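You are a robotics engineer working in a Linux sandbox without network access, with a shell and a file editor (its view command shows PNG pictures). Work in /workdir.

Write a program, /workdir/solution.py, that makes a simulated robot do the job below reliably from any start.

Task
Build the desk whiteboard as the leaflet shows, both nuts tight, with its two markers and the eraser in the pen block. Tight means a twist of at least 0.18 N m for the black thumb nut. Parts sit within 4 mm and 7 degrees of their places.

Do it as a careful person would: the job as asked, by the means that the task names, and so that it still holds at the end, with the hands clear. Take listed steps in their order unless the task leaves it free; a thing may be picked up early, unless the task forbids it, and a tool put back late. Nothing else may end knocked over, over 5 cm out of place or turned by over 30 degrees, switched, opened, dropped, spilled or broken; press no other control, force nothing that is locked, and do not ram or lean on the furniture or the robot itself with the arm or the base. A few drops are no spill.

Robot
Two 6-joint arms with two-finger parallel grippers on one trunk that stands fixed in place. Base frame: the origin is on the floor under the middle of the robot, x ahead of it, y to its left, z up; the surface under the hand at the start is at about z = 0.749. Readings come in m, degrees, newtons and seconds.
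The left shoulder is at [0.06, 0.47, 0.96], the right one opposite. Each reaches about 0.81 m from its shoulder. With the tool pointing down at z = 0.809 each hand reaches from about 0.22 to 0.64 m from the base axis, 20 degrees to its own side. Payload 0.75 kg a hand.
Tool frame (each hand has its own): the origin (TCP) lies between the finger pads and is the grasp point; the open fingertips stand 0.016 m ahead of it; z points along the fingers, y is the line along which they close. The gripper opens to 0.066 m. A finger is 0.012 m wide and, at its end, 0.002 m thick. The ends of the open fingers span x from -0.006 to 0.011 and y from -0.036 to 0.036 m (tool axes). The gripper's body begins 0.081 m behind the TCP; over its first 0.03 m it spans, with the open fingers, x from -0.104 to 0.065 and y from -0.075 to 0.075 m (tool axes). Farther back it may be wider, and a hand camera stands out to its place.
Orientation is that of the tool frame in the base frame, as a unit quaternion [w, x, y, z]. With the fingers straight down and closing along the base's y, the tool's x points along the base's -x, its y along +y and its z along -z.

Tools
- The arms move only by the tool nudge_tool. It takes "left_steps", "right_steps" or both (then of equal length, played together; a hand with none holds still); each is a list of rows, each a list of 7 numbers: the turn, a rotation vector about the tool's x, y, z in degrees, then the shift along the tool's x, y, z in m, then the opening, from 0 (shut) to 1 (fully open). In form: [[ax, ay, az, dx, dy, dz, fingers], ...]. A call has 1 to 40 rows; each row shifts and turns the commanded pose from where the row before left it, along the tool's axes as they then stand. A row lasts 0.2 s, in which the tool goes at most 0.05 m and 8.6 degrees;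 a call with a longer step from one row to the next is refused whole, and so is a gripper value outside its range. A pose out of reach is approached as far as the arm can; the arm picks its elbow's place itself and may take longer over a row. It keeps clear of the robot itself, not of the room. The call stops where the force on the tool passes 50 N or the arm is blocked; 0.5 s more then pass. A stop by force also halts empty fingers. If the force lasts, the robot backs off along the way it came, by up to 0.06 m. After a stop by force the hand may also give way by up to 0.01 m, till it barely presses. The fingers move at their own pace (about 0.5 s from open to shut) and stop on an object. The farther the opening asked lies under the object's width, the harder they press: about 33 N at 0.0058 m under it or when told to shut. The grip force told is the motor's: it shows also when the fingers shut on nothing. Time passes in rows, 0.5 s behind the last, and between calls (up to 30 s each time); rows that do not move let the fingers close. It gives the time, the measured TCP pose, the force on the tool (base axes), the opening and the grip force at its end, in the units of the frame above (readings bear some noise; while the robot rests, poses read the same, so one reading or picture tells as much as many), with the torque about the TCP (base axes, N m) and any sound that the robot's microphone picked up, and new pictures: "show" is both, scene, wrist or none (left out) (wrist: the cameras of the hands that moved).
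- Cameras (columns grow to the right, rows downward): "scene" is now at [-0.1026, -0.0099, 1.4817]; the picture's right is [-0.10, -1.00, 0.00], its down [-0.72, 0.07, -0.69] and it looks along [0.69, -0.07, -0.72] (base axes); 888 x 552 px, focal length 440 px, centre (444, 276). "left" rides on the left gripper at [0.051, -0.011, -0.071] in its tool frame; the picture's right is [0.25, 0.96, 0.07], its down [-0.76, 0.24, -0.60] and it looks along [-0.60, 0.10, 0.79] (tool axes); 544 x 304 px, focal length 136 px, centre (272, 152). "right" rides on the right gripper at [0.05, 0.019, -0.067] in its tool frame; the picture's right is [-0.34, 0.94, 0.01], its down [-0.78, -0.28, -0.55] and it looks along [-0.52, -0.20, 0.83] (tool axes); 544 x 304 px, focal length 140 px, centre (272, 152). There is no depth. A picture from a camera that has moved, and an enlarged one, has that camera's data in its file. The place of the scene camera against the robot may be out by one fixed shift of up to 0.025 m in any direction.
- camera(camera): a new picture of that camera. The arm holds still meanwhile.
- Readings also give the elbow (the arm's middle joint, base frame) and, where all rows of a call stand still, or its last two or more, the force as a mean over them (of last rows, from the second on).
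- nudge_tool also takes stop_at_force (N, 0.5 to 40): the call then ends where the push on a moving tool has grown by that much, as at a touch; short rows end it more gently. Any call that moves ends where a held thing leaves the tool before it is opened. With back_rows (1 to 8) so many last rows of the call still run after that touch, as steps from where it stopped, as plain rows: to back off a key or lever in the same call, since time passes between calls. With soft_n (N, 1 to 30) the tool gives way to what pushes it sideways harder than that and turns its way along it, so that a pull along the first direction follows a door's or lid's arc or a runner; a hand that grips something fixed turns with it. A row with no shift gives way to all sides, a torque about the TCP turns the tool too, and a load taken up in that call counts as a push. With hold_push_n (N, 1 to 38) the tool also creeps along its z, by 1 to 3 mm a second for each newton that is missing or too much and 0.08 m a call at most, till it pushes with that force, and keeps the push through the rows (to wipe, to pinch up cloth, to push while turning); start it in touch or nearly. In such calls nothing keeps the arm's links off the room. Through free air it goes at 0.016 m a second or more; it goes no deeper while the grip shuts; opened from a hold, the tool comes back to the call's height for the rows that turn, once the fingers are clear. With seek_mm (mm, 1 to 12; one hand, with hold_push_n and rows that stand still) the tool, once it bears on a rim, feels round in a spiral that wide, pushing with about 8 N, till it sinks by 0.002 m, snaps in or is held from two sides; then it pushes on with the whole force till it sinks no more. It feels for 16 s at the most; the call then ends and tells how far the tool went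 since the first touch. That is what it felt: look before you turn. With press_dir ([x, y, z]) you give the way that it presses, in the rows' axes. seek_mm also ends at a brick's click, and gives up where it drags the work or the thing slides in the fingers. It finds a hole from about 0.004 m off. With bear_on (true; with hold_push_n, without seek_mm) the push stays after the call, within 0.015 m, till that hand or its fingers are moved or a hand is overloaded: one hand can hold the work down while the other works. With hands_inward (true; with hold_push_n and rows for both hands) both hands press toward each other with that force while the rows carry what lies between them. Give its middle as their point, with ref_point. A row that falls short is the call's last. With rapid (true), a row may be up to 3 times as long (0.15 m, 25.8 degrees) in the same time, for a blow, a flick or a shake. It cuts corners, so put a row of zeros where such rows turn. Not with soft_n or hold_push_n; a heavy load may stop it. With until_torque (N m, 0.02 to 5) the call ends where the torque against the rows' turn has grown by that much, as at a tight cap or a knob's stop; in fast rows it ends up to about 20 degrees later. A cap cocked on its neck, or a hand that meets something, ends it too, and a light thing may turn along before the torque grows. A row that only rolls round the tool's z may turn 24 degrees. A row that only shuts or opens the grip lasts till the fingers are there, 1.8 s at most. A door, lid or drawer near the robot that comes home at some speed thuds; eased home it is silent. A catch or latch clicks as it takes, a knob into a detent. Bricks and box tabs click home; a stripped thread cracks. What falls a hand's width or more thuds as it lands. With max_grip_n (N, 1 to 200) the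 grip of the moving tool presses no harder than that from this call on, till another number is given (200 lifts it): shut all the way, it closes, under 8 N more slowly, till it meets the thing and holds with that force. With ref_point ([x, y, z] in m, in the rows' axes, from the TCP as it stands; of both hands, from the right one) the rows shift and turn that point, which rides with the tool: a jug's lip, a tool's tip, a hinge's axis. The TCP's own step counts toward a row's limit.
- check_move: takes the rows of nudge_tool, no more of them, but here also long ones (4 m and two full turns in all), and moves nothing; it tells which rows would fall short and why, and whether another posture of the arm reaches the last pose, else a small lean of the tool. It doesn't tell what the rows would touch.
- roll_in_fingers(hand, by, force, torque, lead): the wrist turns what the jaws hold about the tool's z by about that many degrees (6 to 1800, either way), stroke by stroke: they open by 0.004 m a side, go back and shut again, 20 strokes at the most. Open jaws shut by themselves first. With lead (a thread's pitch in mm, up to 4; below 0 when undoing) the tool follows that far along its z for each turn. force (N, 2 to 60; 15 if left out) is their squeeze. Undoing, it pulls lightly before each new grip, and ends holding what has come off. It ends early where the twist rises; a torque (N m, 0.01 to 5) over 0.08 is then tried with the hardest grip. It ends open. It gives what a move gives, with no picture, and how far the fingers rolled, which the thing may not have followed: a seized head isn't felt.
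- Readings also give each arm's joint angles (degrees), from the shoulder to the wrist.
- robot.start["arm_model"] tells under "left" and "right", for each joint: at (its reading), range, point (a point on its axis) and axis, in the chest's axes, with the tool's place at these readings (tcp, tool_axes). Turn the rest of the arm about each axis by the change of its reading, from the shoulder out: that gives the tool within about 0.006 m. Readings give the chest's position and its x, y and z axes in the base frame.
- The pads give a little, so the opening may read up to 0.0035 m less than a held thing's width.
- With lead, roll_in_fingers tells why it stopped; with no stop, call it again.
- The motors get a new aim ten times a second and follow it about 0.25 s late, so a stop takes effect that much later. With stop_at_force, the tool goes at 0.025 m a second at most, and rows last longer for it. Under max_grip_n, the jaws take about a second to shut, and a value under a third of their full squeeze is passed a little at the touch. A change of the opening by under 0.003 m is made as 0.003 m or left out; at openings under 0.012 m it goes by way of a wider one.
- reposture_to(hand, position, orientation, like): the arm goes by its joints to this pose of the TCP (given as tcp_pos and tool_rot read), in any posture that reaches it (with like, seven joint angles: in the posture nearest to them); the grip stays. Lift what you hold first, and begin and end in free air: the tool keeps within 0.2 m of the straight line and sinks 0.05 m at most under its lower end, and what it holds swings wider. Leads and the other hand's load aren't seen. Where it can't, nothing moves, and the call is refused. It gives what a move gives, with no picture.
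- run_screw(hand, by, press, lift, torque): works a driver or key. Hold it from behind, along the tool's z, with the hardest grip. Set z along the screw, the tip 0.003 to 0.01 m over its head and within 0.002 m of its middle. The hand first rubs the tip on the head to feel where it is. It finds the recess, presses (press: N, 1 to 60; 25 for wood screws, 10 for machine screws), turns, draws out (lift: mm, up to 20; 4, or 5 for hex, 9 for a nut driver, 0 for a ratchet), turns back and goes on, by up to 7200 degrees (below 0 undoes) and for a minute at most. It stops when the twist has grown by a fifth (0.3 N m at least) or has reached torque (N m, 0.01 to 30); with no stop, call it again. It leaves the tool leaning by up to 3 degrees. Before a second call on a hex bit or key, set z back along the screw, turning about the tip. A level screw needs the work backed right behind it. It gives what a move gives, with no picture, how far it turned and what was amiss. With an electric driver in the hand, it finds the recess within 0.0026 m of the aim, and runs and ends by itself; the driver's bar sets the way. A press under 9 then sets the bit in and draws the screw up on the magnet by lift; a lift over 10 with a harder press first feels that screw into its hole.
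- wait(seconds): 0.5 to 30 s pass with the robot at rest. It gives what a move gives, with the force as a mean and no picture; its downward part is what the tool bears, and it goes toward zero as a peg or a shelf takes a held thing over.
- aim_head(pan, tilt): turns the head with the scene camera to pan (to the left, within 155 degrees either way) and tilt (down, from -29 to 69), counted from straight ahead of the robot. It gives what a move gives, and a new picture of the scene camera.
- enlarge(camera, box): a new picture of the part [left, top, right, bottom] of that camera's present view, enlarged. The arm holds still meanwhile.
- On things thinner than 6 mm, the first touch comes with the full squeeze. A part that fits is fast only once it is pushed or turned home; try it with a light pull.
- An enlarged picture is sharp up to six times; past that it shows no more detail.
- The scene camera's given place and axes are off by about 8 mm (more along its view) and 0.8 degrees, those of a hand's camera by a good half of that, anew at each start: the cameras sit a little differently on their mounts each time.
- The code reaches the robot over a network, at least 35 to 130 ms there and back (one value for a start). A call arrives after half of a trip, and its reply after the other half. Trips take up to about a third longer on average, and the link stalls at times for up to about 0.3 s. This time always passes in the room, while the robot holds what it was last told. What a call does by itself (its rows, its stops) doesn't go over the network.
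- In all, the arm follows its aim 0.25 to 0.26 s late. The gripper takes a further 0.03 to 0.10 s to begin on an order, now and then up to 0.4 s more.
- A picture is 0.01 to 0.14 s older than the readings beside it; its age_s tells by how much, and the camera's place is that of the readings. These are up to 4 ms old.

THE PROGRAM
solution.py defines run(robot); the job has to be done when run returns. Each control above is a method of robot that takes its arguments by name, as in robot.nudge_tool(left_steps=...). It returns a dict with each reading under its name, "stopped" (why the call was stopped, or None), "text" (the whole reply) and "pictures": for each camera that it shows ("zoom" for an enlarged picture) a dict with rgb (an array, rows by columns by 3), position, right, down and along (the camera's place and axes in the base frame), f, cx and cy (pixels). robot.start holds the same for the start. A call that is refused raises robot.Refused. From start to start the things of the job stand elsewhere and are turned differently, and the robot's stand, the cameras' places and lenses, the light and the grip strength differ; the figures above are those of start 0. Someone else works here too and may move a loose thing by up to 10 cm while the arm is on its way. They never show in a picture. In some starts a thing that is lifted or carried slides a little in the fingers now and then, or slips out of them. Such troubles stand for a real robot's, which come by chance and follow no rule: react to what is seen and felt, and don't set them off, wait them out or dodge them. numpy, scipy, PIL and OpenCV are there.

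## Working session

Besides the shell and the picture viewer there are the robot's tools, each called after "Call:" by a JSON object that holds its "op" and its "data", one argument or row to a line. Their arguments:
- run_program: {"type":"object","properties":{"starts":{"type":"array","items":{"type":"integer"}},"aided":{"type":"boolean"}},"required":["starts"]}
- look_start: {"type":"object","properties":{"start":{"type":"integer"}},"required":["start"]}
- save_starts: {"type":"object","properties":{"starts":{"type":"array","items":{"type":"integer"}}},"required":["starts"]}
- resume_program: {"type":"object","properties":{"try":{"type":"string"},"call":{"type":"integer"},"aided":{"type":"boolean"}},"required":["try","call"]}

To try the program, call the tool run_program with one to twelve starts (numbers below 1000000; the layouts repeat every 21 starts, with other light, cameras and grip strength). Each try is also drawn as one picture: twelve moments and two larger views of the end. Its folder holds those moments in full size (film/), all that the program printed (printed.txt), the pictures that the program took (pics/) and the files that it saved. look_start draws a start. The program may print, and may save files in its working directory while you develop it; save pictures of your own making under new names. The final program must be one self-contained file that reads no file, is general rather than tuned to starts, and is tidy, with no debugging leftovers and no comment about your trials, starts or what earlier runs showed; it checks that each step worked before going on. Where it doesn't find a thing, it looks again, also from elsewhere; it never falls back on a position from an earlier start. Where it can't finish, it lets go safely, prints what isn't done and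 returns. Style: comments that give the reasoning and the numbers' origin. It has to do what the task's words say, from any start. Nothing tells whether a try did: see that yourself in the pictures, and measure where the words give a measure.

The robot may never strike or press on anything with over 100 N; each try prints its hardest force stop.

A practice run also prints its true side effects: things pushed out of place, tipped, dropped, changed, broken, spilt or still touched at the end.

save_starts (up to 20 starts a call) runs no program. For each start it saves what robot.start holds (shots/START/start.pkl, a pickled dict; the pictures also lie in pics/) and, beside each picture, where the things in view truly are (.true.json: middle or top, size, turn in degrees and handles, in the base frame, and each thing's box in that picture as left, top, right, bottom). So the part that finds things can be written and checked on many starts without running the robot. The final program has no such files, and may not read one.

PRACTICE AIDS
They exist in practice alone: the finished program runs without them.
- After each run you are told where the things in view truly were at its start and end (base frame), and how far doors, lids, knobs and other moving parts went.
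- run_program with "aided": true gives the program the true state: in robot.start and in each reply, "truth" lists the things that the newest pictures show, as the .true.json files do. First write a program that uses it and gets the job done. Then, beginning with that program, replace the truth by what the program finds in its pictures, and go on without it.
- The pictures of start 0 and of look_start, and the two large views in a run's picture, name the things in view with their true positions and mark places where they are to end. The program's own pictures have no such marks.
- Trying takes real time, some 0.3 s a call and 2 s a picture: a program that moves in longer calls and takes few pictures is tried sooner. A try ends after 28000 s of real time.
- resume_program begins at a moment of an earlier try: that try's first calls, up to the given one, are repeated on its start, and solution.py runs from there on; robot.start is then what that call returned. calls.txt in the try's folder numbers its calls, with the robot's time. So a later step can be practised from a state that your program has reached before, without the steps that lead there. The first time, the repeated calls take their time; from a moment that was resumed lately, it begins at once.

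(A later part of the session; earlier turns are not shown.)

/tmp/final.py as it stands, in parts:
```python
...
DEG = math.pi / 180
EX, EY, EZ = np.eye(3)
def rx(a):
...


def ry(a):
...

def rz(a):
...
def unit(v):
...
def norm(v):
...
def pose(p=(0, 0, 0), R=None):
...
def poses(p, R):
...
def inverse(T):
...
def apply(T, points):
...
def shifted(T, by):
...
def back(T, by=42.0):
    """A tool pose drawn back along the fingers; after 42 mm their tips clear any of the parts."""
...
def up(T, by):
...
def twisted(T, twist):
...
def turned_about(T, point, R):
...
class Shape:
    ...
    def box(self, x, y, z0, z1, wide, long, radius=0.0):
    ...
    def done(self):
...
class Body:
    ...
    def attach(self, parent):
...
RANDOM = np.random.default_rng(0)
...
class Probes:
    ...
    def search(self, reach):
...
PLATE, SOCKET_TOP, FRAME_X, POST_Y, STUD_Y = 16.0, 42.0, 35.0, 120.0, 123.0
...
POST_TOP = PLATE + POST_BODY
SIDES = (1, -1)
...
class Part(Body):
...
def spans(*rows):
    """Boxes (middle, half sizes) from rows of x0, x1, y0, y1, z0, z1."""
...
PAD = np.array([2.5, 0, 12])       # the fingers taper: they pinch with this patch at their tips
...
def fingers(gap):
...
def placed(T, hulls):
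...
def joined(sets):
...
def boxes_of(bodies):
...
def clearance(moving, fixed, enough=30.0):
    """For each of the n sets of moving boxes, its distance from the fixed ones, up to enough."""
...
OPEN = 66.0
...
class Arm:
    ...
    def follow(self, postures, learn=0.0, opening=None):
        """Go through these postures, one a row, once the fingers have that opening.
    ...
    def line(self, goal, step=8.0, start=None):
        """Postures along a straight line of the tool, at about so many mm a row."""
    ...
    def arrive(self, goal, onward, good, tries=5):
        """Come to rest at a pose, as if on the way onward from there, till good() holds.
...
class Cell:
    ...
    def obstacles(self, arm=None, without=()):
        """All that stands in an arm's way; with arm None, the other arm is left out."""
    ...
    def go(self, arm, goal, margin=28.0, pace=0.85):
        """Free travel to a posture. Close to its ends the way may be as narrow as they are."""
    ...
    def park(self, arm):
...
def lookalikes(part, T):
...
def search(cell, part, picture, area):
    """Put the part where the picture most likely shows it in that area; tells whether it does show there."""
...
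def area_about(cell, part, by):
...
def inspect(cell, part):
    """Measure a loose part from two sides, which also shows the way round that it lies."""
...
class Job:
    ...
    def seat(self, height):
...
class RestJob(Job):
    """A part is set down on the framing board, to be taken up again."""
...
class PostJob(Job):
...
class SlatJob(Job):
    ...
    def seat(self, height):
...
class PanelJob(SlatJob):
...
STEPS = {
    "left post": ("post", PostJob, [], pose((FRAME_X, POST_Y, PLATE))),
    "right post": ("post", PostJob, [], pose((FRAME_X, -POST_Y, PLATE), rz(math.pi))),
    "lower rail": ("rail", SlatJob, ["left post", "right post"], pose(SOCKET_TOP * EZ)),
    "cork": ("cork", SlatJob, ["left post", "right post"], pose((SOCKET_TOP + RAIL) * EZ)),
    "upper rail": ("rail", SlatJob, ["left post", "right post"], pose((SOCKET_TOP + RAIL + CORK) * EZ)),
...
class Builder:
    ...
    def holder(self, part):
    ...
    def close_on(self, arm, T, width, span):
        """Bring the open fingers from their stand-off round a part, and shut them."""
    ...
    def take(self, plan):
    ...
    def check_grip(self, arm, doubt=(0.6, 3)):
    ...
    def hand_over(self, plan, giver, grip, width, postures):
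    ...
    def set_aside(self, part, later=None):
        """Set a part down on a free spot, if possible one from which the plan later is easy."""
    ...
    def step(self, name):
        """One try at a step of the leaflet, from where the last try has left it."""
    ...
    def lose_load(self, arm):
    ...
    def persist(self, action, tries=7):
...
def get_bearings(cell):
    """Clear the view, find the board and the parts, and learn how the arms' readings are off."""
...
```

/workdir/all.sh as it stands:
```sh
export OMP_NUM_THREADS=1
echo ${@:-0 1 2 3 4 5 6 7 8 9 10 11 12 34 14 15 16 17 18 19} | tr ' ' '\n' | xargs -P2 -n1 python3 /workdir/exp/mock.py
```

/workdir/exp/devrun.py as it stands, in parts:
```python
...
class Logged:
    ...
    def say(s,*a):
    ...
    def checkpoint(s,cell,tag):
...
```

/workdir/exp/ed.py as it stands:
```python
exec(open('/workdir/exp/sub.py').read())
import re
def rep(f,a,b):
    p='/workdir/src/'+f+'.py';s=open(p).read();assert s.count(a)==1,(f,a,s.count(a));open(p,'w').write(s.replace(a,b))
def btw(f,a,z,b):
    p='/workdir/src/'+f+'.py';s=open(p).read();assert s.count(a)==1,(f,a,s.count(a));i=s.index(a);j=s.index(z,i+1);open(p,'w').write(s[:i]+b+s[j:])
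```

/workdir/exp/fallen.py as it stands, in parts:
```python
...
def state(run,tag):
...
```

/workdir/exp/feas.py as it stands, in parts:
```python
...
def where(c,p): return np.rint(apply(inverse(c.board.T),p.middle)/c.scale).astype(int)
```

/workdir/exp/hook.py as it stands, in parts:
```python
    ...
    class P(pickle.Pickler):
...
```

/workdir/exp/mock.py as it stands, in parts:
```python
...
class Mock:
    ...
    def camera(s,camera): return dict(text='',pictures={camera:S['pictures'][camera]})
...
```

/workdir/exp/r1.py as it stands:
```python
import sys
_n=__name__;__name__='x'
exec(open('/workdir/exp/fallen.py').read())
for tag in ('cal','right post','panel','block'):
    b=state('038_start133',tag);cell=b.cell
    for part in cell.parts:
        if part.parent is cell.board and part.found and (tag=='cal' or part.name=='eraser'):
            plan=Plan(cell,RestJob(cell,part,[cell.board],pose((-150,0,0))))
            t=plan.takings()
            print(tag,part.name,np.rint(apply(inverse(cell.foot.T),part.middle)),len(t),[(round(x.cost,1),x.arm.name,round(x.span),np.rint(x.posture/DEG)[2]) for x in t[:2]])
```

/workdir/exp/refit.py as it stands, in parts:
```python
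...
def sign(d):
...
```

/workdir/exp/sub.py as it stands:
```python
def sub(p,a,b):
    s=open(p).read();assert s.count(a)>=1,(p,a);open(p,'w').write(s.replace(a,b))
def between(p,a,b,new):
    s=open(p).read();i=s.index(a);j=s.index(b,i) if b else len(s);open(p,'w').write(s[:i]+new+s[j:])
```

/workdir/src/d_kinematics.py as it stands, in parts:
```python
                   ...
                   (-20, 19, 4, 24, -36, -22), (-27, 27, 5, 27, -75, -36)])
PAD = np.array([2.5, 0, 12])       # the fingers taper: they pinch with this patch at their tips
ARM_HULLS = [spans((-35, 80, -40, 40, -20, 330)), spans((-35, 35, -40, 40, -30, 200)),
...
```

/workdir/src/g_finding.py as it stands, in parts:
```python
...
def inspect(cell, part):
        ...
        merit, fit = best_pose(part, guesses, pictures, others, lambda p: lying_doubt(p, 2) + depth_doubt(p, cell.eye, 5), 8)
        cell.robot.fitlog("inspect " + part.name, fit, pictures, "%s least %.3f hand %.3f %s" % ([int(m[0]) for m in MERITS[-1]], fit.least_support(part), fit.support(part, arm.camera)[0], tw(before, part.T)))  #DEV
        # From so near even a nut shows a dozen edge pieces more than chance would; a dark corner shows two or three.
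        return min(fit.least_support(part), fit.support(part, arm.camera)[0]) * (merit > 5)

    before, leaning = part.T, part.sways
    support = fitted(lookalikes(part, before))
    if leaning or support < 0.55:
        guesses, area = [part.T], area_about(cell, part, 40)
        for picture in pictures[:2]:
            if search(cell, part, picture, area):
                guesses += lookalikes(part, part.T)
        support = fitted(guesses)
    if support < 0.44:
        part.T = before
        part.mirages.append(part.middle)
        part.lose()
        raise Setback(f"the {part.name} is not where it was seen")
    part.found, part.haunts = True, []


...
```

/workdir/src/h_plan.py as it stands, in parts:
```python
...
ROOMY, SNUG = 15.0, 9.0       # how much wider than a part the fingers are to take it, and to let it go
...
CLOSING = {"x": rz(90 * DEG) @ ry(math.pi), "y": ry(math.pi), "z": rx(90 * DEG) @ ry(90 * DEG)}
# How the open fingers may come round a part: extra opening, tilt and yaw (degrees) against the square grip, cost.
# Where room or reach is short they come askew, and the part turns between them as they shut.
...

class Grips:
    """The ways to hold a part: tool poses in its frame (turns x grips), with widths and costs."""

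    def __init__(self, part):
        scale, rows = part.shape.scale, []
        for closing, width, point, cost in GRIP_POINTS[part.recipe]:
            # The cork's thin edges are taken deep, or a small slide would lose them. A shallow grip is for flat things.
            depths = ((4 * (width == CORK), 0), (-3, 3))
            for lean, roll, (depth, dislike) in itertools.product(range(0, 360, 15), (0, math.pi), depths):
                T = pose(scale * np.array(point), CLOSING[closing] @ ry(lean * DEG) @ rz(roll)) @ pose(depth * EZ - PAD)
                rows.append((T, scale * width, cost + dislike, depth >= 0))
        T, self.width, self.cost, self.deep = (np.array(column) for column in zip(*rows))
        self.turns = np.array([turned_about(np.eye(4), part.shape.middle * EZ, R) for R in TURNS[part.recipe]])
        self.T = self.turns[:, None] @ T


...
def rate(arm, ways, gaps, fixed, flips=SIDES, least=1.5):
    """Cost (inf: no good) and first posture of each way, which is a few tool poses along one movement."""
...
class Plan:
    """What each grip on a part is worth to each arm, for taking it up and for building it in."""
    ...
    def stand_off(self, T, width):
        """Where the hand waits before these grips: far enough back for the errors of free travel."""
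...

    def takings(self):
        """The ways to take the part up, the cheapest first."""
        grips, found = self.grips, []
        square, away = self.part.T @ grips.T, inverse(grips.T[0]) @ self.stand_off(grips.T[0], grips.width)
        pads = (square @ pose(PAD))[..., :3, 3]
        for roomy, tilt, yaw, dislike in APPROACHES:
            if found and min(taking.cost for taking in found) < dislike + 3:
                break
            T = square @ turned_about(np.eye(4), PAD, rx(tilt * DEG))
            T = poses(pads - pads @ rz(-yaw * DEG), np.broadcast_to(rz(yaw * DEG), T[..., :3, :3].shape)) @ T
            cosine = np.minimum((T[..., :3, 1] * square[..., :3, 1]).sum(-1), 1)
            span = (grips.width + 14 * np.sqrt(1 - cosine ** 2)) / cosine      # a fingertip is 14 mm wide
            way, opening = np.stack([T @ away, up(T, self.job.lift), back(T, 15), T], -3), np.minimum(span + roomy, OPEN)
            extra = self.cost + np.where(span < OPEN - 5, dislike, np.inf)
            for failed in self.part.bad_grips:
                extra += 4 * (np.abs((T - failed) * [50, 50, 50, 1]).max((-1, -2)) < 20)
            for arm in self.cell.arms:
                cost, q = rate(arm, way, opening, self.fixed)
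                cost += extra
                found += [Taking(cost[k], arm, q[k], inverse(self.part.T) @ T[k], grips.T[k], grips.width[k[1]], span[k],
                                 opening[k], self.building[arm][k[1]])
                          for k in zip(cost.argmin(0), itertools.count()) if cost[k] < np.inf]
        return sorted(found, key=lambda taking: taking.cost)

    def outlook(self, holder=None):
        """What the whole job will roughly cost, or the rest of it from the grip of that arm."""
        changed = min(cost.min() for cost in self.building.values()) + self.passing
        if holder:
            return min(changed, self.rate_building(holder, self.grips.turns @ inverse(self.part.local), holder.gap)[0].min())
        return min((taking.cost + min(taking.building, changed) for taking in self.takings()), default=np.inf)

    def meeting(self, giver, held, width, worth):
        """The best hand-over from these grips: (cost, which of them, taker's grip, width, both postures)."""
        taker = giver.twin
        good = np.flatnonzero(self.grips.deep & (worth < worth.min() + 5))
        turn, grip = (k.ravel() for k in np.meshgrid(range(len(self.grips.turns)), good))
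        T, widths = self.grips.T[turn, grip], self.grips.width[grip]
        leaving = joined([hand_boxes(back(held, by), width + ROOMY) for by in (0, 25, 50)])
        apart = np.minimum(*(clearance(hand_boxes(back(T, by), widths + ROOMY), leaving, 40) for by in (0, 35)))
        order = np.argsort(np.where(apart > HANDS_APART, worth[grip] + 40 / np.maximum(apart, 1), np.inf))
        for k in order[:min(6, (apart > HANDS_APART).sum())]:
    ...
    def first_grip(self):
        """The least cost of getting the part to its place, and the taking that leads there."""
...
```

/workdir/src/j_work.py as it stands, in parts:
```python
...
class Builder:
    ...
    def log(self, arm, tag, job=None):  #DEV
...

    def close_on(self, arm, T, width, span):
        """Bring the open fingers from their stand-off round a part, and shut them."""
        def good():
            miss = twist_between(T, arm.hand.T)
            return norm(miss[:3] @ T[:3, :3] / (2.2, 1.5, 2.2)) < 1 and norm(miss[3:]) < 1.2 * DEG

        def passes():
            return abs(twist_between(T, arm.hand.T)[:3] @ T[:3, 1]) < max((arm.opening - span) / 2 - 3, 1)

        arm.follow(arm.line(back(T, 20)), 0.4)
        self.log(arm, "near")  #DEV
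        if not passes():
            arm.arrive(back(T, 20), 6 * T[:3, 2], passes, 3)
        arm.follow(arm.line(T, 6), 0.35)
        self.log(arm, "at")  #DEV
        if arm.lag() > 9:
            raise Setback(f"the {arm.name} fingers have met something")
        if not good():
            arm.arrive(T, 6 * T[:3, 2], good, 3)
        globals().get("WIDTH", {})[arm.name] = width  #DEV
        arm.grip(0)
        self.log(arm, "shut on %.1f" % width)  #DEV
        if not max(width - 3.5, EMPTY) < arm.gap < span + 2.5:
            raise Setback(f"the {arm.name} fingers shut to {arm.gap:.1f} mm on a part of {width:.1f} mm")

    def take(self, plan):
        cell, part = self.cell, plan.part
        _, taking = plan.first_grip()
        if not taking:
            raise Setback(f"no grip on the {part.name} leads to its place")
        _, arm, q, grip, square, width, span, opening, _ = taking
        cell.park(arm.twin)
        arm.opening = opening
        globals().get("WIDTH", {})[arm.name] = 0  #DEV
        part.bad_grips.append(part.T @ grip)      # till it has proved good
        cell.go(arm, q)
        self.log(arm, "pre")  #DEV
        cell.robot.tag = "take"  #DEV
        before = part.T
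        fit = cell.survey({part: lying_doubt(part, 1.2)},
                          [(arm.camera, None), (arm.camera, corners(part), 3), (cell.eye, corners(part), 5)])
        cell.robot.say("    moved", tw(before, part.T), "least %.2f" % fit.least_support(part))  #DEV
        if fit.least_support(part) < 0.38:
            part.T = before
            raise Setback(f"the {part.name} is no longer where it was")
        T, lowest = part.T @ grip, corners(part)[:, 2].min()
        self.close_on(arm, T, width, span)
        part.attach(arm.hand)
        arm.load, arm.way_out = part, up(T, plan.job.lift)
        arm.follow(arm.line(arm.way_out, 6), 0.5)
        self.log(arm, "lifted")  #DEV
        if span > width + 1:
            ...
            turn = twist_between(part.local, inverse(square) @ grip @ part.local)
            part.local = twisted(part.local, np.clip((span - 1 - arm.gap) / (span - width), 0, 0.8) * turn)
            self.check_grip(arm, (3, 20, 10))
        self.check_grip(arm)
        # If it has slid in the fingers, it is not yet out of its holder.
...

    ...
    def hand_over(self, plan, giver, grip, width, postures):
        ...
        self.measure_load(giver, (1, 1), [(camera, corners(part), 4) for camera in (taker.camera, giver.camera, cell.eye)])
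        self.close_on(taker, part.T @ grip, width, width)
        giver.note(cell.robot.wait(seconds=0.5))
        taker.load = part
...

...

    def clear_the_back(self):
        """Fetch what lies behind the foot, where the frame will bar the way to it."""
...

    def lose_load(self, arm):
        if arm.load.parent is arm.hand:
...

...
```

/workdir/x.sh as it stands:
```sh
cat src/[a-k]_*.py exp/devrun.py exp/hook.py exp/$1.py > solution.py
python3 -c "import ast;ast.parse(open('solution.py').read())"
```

```bash
cd /workdir; cat > /tmp/e.py <<'EOF'
exec(open('/workdir/exp/ed.py').read())
btw('h_plan','# How the open fingers may come round a part','\n\nclass Grips','''# How the open fingers may come round a part: extra opening; lean, tilt and yaw (degrees) against the square grip; cost.
# Where room or reach is short they lean by half a step, or come askew, and the part turns between them as they shut.
APPROACHES = [(ROOMY, 0, 0, 0, 0), (SNUG, 0, 0, 0, 1)] + [
    (SNUG, side * lean, side * tilt, side * yaw, cost) for lean, tilt, yaw, cost
    in ((0, 12, 0, 2), (7.5, 0, 0, 2), (7.5, 12, 0, 3), (0, 24, 0, 5), (0, 0, 33, 6), (7.5, 0, 33, 7)) for side in SIDES]
# A way to take a part up. The fingers shut at grip and then hold it at square, both in its frame; they come down
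# at run_up (base frame) from there. Building is the cost of building the part in with that grip.
Taking = collections.namedtuple("Taking", "cost arm posture grip square width span opening building run_up lift")
''')
btw('h_plan','    def takings(self):','    def outlook(','''    def takings(self):
        """The ways to take the part up, the cheapest first."""
        grips, found = self.grips, self.scoopings()
        away = inverse(grips.T[0]) @ self.stand_off(grips.T[0], grips.width)
        for roomy, lean, tilt, yaw, dislike in APPROACHES:
            if found and min(taking.cost for taking in found) < dislike + 3:
                break
            square = self.part.T @ grips.T @ turned_about(np.eye(4), PAD, ry(lean * DEG))
            pads, T = (square @ pose(PAD))[..., :3, 3], square @ turned_about(np.eye(4), PAD, rx(tilt * DEG))
            T = poses(pads - pads @ rz(-yaw * DEG), np.broadcast_to(rz(yaw * DEG), T[..., :3, :3].shape)) @ T
            cosine = np.minimum((T[..., :3, 1] * square[..., :3, 1]).sum(-1), 1)
            span = (grips.width + 14 * np.sqrt(1 - cosine ** 2)) / cosine      # a fingertip is 14 mm wide
            way, opening = np.stack([T @ away, up(T, self.job.lift), back(T, 15), T], -3), np.minimum(span + roomy, OPEN)
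            extra = self.cost + np.where(span < OPEN - 5, dislike, np.inf) + self.tried(T)
            T, square = inverse(self.part.T) @ (T, square)
            for arm in self.cell.arms:
                cost, q = rate(arm, way, opening, self.fixed)
                cost += extra
                found += [Taking(cost[k], arm, q[k], T[k], square[k], grips.width[k[1]], span[k], opening[k],
                                 self.building[arm][k[1]], np.zeros(3), self.job.lift)
                          for k in zip(cost.argmin(0), itertools.count()) if cost[k] < np.inf]
        return sorted(found, key=lambda taking: taking.cost)

    def tried(self, T):
        """The cost of tool poses at which the fingers have failed before."""
        return sum(4 * (np.abs((T - failed) * [50, 50, 50, 1]).max((-1, -2)) < 20) for failed in self.part.bad_grips)

    def scoopings(self):
        """The ways to take up a fallen panel, which is too wide for the fingers.

        One finger slides under an edge that has air beneath it; the panel tips up square to them as they rise."""
        part, rows, opening = self.part, [], 50.0
        if part.recipe is not panel_shape or abs(part.T[2, 0]) < 0.5:
            return []
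        top, half = np.sign(part.T[2, 0]) * EX, part.shape.high - part.shape.middle
        for inward, aside, roll, tilt, under in itertools.product(
                (EY, -EY, EZ, -EZ), (0, 0.3, -0.3, 0.6, -0.6), (0, math.pi), np.arange(25, 60, 8) * DEG, (12, 8, 5, 3)):
            along, reach = np.cross(top, inward), under / math.tan(tilt) + 3
            edge = pose(part.shape.middle + half * (aside * along - inward), np.column_stack([along, top, inward]))
            grip = edge @ pose((0, -half[0] - under, reach), rx(tilt)) @ pose((0, opening / 2, -TIPS), rz(roll))
            square = edge @ pose((under / math.sin(tilt) + 5 - TIPS) * EZ, rz(roll))
            # The farther the fingers are from the middle, the more the weight twists the panel in them.
            dislike = 20 / under + (tilt / 0.6) ** 2 + (norm(edge[:3, 3] - part.shape.middle) / 55) ** 2
            rows.append((grip, square, part.T[:3, :3] @ inward * -(reach + 10), 2 * half @ np.abs(inward), dislike))
        grip, square, run_up, across, dislike = (np.array(column) for column in zip(*rows))
        T, found = part.T @ grip, []
        lift = self.job.lift + across * np.maximum(-T[:, 2, 2], 0)
        # The lower finger may touch the ground, and its tip is 2 mm thinner than its box.
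        way = up(np.stack([back(shifted(T, run_up)), up(T, lift[:, None]), shifted(T, run_up), T], 1), 3.5)
        for arm in self.cell.arms:
            cost, q = rate(arm, way, opening, self.fixed)
            cost += dislike + self.tried(T)
            found += [Taking(cost[k], arm, q[k], grip[k], square[k], 2 * half[0], opening - ROOMY, opening, np.inf, run_up[k], lift[k])
                      for k in np.argsort(cost)[:12] if cost[k] < np.inf]
        return found

''')
rep('d_kinematics','PAD = np.array([2.5, 0, 12])','TIPS = 16.0                        # how far the fingertips stand ahead of the TCP\nPAD = np.array([2.5, 0, 12])')
rep('j_work','''    def close_on(self, arm, T, width, span):
        """Bring the open fingers from their stand-off round a part, and shut them."""
''','''    def reach_for(self, arm, T, span):
        """Bring the open fingers from their stand-off to this pose, round a part of that span."""
''')
rep('j_work','''            arm.arrive(T, 6 * T[:3, 2], good, 3)
''','''            arm.arrive(T, 6 * T[:3, 2], good, 3)

    def shut_on(self, arm, width, span):
''')
rep('j_work','_, arm, q, grip, square, width, span, opening, _ = taking','_, arm, q, grip, square, width, span, opening, _, run_up, lift = taking')
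rep('j_work','''        self.close_on(arm, T, width, span)
        part.attach(arm.hand)
        arm.load, arm.way_out = part, up(T, plan.job.lift)
''','''        self.reach_for(arm, shifted(T, run_up), span)
        if run_up.any():
            arm.follow(arm.line(T, 4))
            self.log(arm, "under")  #DEV
        self.shut_on(arm, width, span)
        part.attach(arm.hand)
        arm.load, arm.way_out = part, up(T, lift)
''')
rep('j_work','''            part.local = twisted(part.local, np.clip((span - 1 - arm.gap) / (span - width), 0, 0.8) * turn)
            self.check_grip(arm, (3, 20, 10))
''','''            share = 1 if run_up.any() else np.clip((span - 1 - arm.gap) / (span - width), 0, 0.8)
            part.local = twisted(part.local, share * turn)
            self.check_grip(arm, (3, 20, 10))
''')
rep('j_work','''        self.close_on(taker, part.T @ grip, width, width)
''','''        self.reach_for(taker, part.T @ grip, width)
        self.shut_on(taker, width, width)
''')
rep('g_finding','''        guesses, area = [part.T], area_about(cell, part, 40)
        for picture in pictures[:2]:
            if search(cell, part, picture, area):
                guesses += lookalikes(part, part.T)
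''','''        guesses, area = [part.T], area_about(cell, part, 40)
        for picture in pictures[:2]:
            if search(cell, part, picture, area):
                # Lying on other things, it would look the same from there.
                nearer = unit(picture.camera.T[:3, 3] - part.middle)
                guesses += lookalikes(part, part.T) + [shifted(part.T, by * nearer) for by in (11, 22, 33)]
''')
EOF
python3 /tmp/e.py; grep -n close_on src/*.py; sh x.sh full; cat exp/cases.py | cut -c1-220; OMP_NUM_THREADS=1 python3 exp/r1.py 2>&1 | sed 's/np.float64//g' | cut -c1-200 | grep eraser
```

```text
exec(open('/workdir/exp/dev.py').read());exec(open('/workdir/exp/devrun.py').read());exec(open('/workdir/exp/hook.py').read())
class Quiet:
    tag='';verbose=False
    def say(s,*a):
        if s.verbose: print(*a)
    def fitlog(s,tag,fit,pics,text='',big=0):
        s.fit=fit
        if s.verbose: print(tag,'%.2f %d'%fit.support(),text)
_F={}
def case(path):
    path=glob.glob('/workdir/runs/'+path)[0] if path[0]!='/' else path
    d=path.split('/case/')[0]
    if d not in _F:
        F=sorted(glob.glob(d+'/pics/*.png'),key=lambda f:(int(os.path.basename(f).split('_')[0]),f))
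        _F[d]=F[len(F)-sum(len(l['pics']) for l in pickle.load(open(d+'/log.pkl','rb'))[1]):]
    cell,args,pics=_load(Quiet(),path)
    pics=[Picture(dict(p,rgb=cv2.imread(_F[d][p['k']])[...,::-1]),c) for c,p in pics]
    cell.still_pictures=lambda v:pics
    return cell,args,pics
def showfit(cell,pics,cols=2,w=750,things=None):
    fit=Fit(pics,things or cell.things(),cell.occluders(),{},tries=1,spacing=7)
    from plot import grid
    grid([cv2.resize(i,(w,int(w*i.shape[0]/i.shape[1])),interpolation=cv2.INTER_AREA) for i in [draw(fit,p,2) for p in pics]],cols,'/workdir/v/p.png')
cal eraser [ 111. -216.   12.] 12 [((12.5), 'right', 38, (56.0)), ((13.1), 'right', 33, (55.0))]
right post eraser [ 111. -216.   12.] 0 []
panel eraser [ 111. -216.   12.] 8 [((9.3), 'right', 57, (56.0)), ((9.3), 'right', 57, (56.0))]
block eraser [ 111. -216.   12.] 8 [((9.3), 'right', 57, (56.0)), ((9.3), 'right', 57, (56.0))]
```

```bash
cd /workdir; cat > exp/r3.py <<'EOF'
import sys
_n=__name__;__name__='x'
exec(open('/workdir/exp/fallen.py').read())
for run in ('038_start133','037_start112'):
  for tag in ('cal','panel'):
    b=state(run,tag);cell=b.cell;B=cell.board.T.copy()
    part=[p for p in cell.parts if p.name=='eraser'][0];L=part.local.copy()
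    print(run,tag,round(cell.scale,3),np.round(B[:3,3]),np.round(part.middle),np.round(part.T[:3,2],2))
    for z in (746,750,754,758,762,768):
        out=[]
        for k in range(8):
            cell.board.T=up(B,z-B[2,3]);part.local=twisted(L,RANDOM.normal(size=6)*[2,2,.3,.02,.02,.04])
            t=Plan(cell,RestJob(cell,part,[cell.board],pose((-150,0,0)))).takings()
            out.append('%.0f/%.0f'%(t[0].cost,t[0].span) if t else '-')
        print('  ',z,*out)
EOF
OMP_NUM_THREADS=1 python3 exp/r3.py 2>&1 | cut -c1-200
```

```text
038_start133 cal 0.953 [571.  25. 750.] [ 695. -184.  762.] [0.19 0.01 0.98]
   746 12/38 14/33 13/33 12/39 14/38 12/38 11/39 11/38
   750 12/33 12/33 13/38 14/38 12/38 17/38 11/39 11/33
   754 12/38 12/38 12/33 11/38 15/38 12/33 12/38 10/33
   758 12/38 13/33 14/38 11/33 11/33 13/39 11/38 11/33
   762 12/39 11/38 11/38 10/33 13/33 11/33 11/38 14/39
   768 11/38 10/33 11/39 9/33 10/33 11/33 11/38 13/38
038_start133 panel 0.953 [571.  25. 750.] [ 695. -184.  762.] [0.19 0.01 0.98]
   746 10/57 9/57 7/57 9/57 9/57 9/57 11/57 10/57
   750 8/57 11/57 9/57 11/57 7/57 9/57 11/57 9/57
   754 8/57 10/57 12/57 9/57 6/57 9/57 8/57 7/57
   758 10/57 10/57 10/57 8/57 6/57 8/57 10/57 7/57
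   762 7/57 7/57 8/57 6/57 8/57 8/57 9/57 7/57
   768 10/57 6/57 7/57 8/57 6/57 9/57 8/57 9/57
037_start112 cal 0.952 [572.  24. 750.] [ 694. -185.  762.] [0.21 0.03 0.98]
   746 17/38 11/33 15/38 13/33 11/38 13/38 13/33 11/38
   750 12/38 11/33 12/33 - 12/38 12/38 10/33 11/33
   754 12/38 14/38 11/38 11/38 14/38 10/33 13/38 11/38
   758 11/38 11/33 10/33 13/33 14/38 12/33 9/33 11/33
   762 11/38 10/38 12/38 11/38 11/33 11/33 11/38 11/38
   768 11/38 11/33 11/38 10/33 10/33 10/38 10/33 11/33
037_start112 panel 0.952 [572.  24. 750.] [ 694. -185.  762.] [0.21 0.03 0.98]
   746 10/57 8/57 8/57 9/57 8/57 6/57 6/57 9/57
   750 7/57 8/57 8/57 8/57 8/57 9/57 7/57 9/57
   754 7/57 8/57 7/57 8/57 6/57 7/57 7/57 9/57
   758 8/57 7/57 7/57 6/57 6/57 8/57 6/57 8/57
   762 6/57 6/57 8/57 5/57 8/57 8/57 9/57 7/57
   768 7/57 7/57 8/57 8/57 9/57 7/57 8/57 8/57
```

```bash
cd /workdir; cat > /tmp/e.py <<'EOF'
exec(open('/workdir/exp/ed.py').read())
btw('j_work','    def clear_the_back(self):','    def lose_load(','''    def barred(self, part):
        """Whether the finished frame would hide the part, or leave no way to take it up."""
        cell, (x, y, _) = self.cell, apply(inverse(self.cell.foot.T), part.middle)
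        if x < FRAME_X or abs(y) < 175:
            return x > FRAME_X
        plan = Plan(cell, RestJob(cell, part, [cell.board], np.eye(4)))
        gone = [part] + [p for p in cell.parts if p.name in ("post", "rail", "cork", "panel")]
        frame = placed(cell.foot.T, cell.scale * spans((FRAME_X - 13, FRAME_X + 13, -136, 136, 0, POST_TOP + 40)))
        plan.fixed = joined([cell.obstacles(without=gone), frame])
        return not plan.takings()

    def clear_the_back(self):
        """Fetch what lies behind the foot, while the way to it is still open."""
        for part in self.cell.parts:
            if self.holder(part):
                self.set_aside(part)
            elif part.found and self.barred(part):
                inspect(self.cell, part)
                self.set_aside(part)

''')
EOF
python3 /tmp/e.py
cat > exp/dropt.py <<'EOF'
class Dropper(Builder):
    def bring(self,plan):
        cell,part=self.cell,plan.part;R=cell.robot
        if isinstance(plan.job,RestJob): return super().bring(plan)
        if not self.holder(part): self.take(plan)
        arm=self.holder(part);R.say('  GOT',part.name)
        onward=plan.onward(arm,inverse(part.local),arm.gap,True)
        if self.round and part.name=='panel':
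            if onward[0]<np.inf:
                self.hand_over(plan,arm,*onward[1:]);arm=arm.twin;R.say('  PASSED')
        # drop: part upright somewhere near its holder
        for n in range(3000):
            if part.name=='cork': P=cell.board.T@pose((RANDOM.uniform(-20,30),RANDOM.uniform(-50,0),60),rz(RANDOM.uniform(-3.2,3.2)))
            else: P=cell.board.T@pose((RANDOM.uniform(-110,-50),RANDOM.uniform(-335,-260+n/6)*cell.scale,RANDOM.uniform(50,130)),rz(90*DEG+RANDOM.normal()*(.2+n/500))@ry(RANDOM.normal()*.15))
            T=P@plan.grips.turns@inverse(part.local)
            c,q=rate(arm,np.stack([T,T],1),20,plan.fixed,least=20)
            if c.min()<8 and clearance(placed(P,part.shape.hulls),plan.fixed)[0]>15: break
        cell.park(arm.twin);cell.go(arm,q[c.argmin()]);R.say('  DROP',np.rint(apply(inverse(cell.board.T),part.middle)))
        self.lose_load(arm);arm.grip(30);cell.park(arm)
    def settled(self,job): return True
def main(R):
    cell=Cell(R);b=Dropper(cell);b.persist(lambda:get_bearings(cell),3);R.checkpoint(b,'cal')
    global RANDOM
    RANDOM=np.random.default_rng(int(abs(R.start['left_tcp_pos'][0])*1e4))
    for n in ('left post','right post'):
        p=Part('post',post_shape,cell.scale,cell.foot);j=PostJob(cell,p,[cell.foot],STEPS[n][3]);p.T=j.seat(0);b.done[n]=j
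    b.round=0
    b.persist(lambda:b.step('cork'))
    for b.round in range(4):
        R.say('=====','panel',b.round)
        try: b.persist(lambda:b.step('panel'),4)
        except Setback: break
        R.checkpoint(b,'drop%d'%b.round)
EOF
sh x.sh dropt; grep -n "^RANDOM" src/*.py; timeout 300 sh all.sh 0; tail -5 /tmp/mock0/out.txt | cut -c1-250; grep -n "DROP\|GOT\|CRASH" /tmp/mock0/out.txt | head
```

```text
src/b_fitting.py:8:RANDOM = np.random.default_rng(0)
[133 t304 w20 c21]     open err [-0.08 -0.04  0.18  0.01 -0.01  0.01] F [0 0 0] M [0.  0.  0.4] gap 20.9
[137 t312 w20 c21]     slid [-0.  0. -0.  0. -0.  0.] least 0.70
[137 t312 w20 c21]   PASSED
[139 t322 w22 c22]   DROP [ -67. -157.  116.]
[141 t330 w22 c22] END
10:[16 t27 w7 c8]   GOT cork
11:[17 t30 w7 c8]   DROP [ 22. -13.  77.]
22:[29 t55 w9 c9]   GOT panel
23:[32 t74 w9 c9]   DROP [ -98. -271.  181.]
35:[53 t121 w12 c13]   GOT panel
46:[69 t156 w13 c13]   DROP [ -87. -300.  127.]
58:[89 t197 w16 c16]   GOT panel
69:[105 t237 w17 c17]   DROP [ -85. -156.  161.]
81:[124 t283 w20 c20]   GOT panel
92:[139 t322 w22 c22]   DROP [ -67. -157.  116.]
```

```bash
cd /workdir; cat > exp/r4.py <<'EOF'
import sys
_n=__name__;__name__='x'
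exec(open('/workdir/exp/fallen.py').read())
b=state('038_start125','upper rail');cell=b.cell;cell.robot.verbose=True
part=[p for p in cell.parts if p.name=='panel'][0]
plan=Plan(cell,PanelJob(cell,part,[b.done[m].part for m in ('left post','right post')],STEPS['panel'][3]))
for xyz,yaw,tilt in (((-53,-262,16.6),90,0),((-53,-290,16.6),70,0),((-60,-375,11),90,13),((-60,-375,11),90,-13),((-190,-290,3.1),0,0),((-60,-220,11),90,8),((-60,-220,11),90,-8)):
    Rr=rz(yaw*DEG)@ry((90+tilt)*DEG);part.T=cell.board.T@pose(cell.scale*np.array(xyz)-Rr@part.shape.middle,Rr)
    t0=time.time();t=plan.takings();t1=time.time()
    print(xyz,'room %.1f'%clearance(boxes_of([part]),plan.fixed)[0],len(t),[(round(x.cost,1),x.arm.name,np.round((part.T@x.grip)[:3,2],2),round(x.lift)) for x in t[:2]],'%.1fs'%(t1-t0));plan.first_grip();print('%.1f'%(time.time()-t1))
EOF
OMP_NUM_THREADS=1 python3 exp/r4.py 2>&1 | sed 's/np.float64//g'| cut -c1-220
```

```text
(-53, -262, 16.6) room -0.4 12 [((7.0), 'right', array([-0.03,  0.66, -0.75]), 108), ((7.3), 'right', array([-0.03,  0.66, -0.75]), 108)] 0.7s
  plan panel direct inf take 7.0 build [6.87  inf] best 19.8 right [-8.47  2.5  26.2 ] z [0.75 0.   0.66] y [-0.66  0.    0.75] span 35
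0.8
(-53, -290, 16.6) room -0.4 12 [((7.7), 'right', array([ 0.16,  0.52, -0.84]), 117), ((8.0), 'right', array([ 0.16,  0.52, -0.84]), 117)] 0.8s
  plan panel direct inf take 7.7 build [6.87  inf] best 20.4 right [-6.02  2.5  26.98] z [0.84 0.   0.54] y [-0.54  0.    0.84] span 35
0.8
(-60, -375, 11) room -7.6 0 [] 1.2s
  plan panel direct inf take inf build [6.87  inf] best inf
1.1
(-60, -375, 11) room -5.0 12 [((6.2), 'right', array([ 0.03, -0.59, -0.81]), 114), ((6.2), 'right', array([ 0.03, -0.59, -0.81]), 114)] 0.7s
  plan panel direct inf take 6.2 build [6.87  inf] best 19.0 right [-6.54  2.5  73.04] z [ 0.66  0.   -0.75] y [0.75 0.   0.66] span 35
0.7
(-190, -290, 3.1) room -6.0 12 [((9.5), 'right', array([ 0.66,  0.03, -0.75]), 108), ((9.7), 'right', array([ 0.66,  0.03, -0.75]), 108)] 0.9s
  plan panel direct inf take 9.5 build [6.87  inf] best 22.2 right [-11.47  -2.5   23.59] z [0.75 0.   0.66] y [ 0.66 -0.   -0.75] span 35
1.0
(-60, -220, 11) room -7.0 12 [((6.1), 'right', array([-0.04,  0.75, -0.66]), 98), ((6.4), 'right', array([-0.04,  0.75, -0.66]), 98)] 0.8s
  plan panel direct inf take 6.1 build [6.87  inf] best 18.8 right [-12.2    2.5   25.58] z [0.54 0.   0.84] y [-0.84  0.    0.54] span 35
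0.8
(-60, -220, 11) room -8.7 2 [((19.7), 'right', array([ 0.02, -0.42, -0.91]), 124), ((19.7), 'right', array([ 0.02, -0.42, -0.91]), 124)] 1.2s
  plan panel direct inf take 19.7 build [6.87  inf] best 32.3 right [-11.02  66.04  79.49] z [ 0.84  0.   -0.54] y [-0.54  0.   -0.84] span 35
1.3
```

```bash
cd /workdir; sed -i "s/if self.round and part.name=='panel':/if self.round==2 and part.name=='panel':/" exp/dropt.py; sh x.sh dropt
```

```text
(no output)
```

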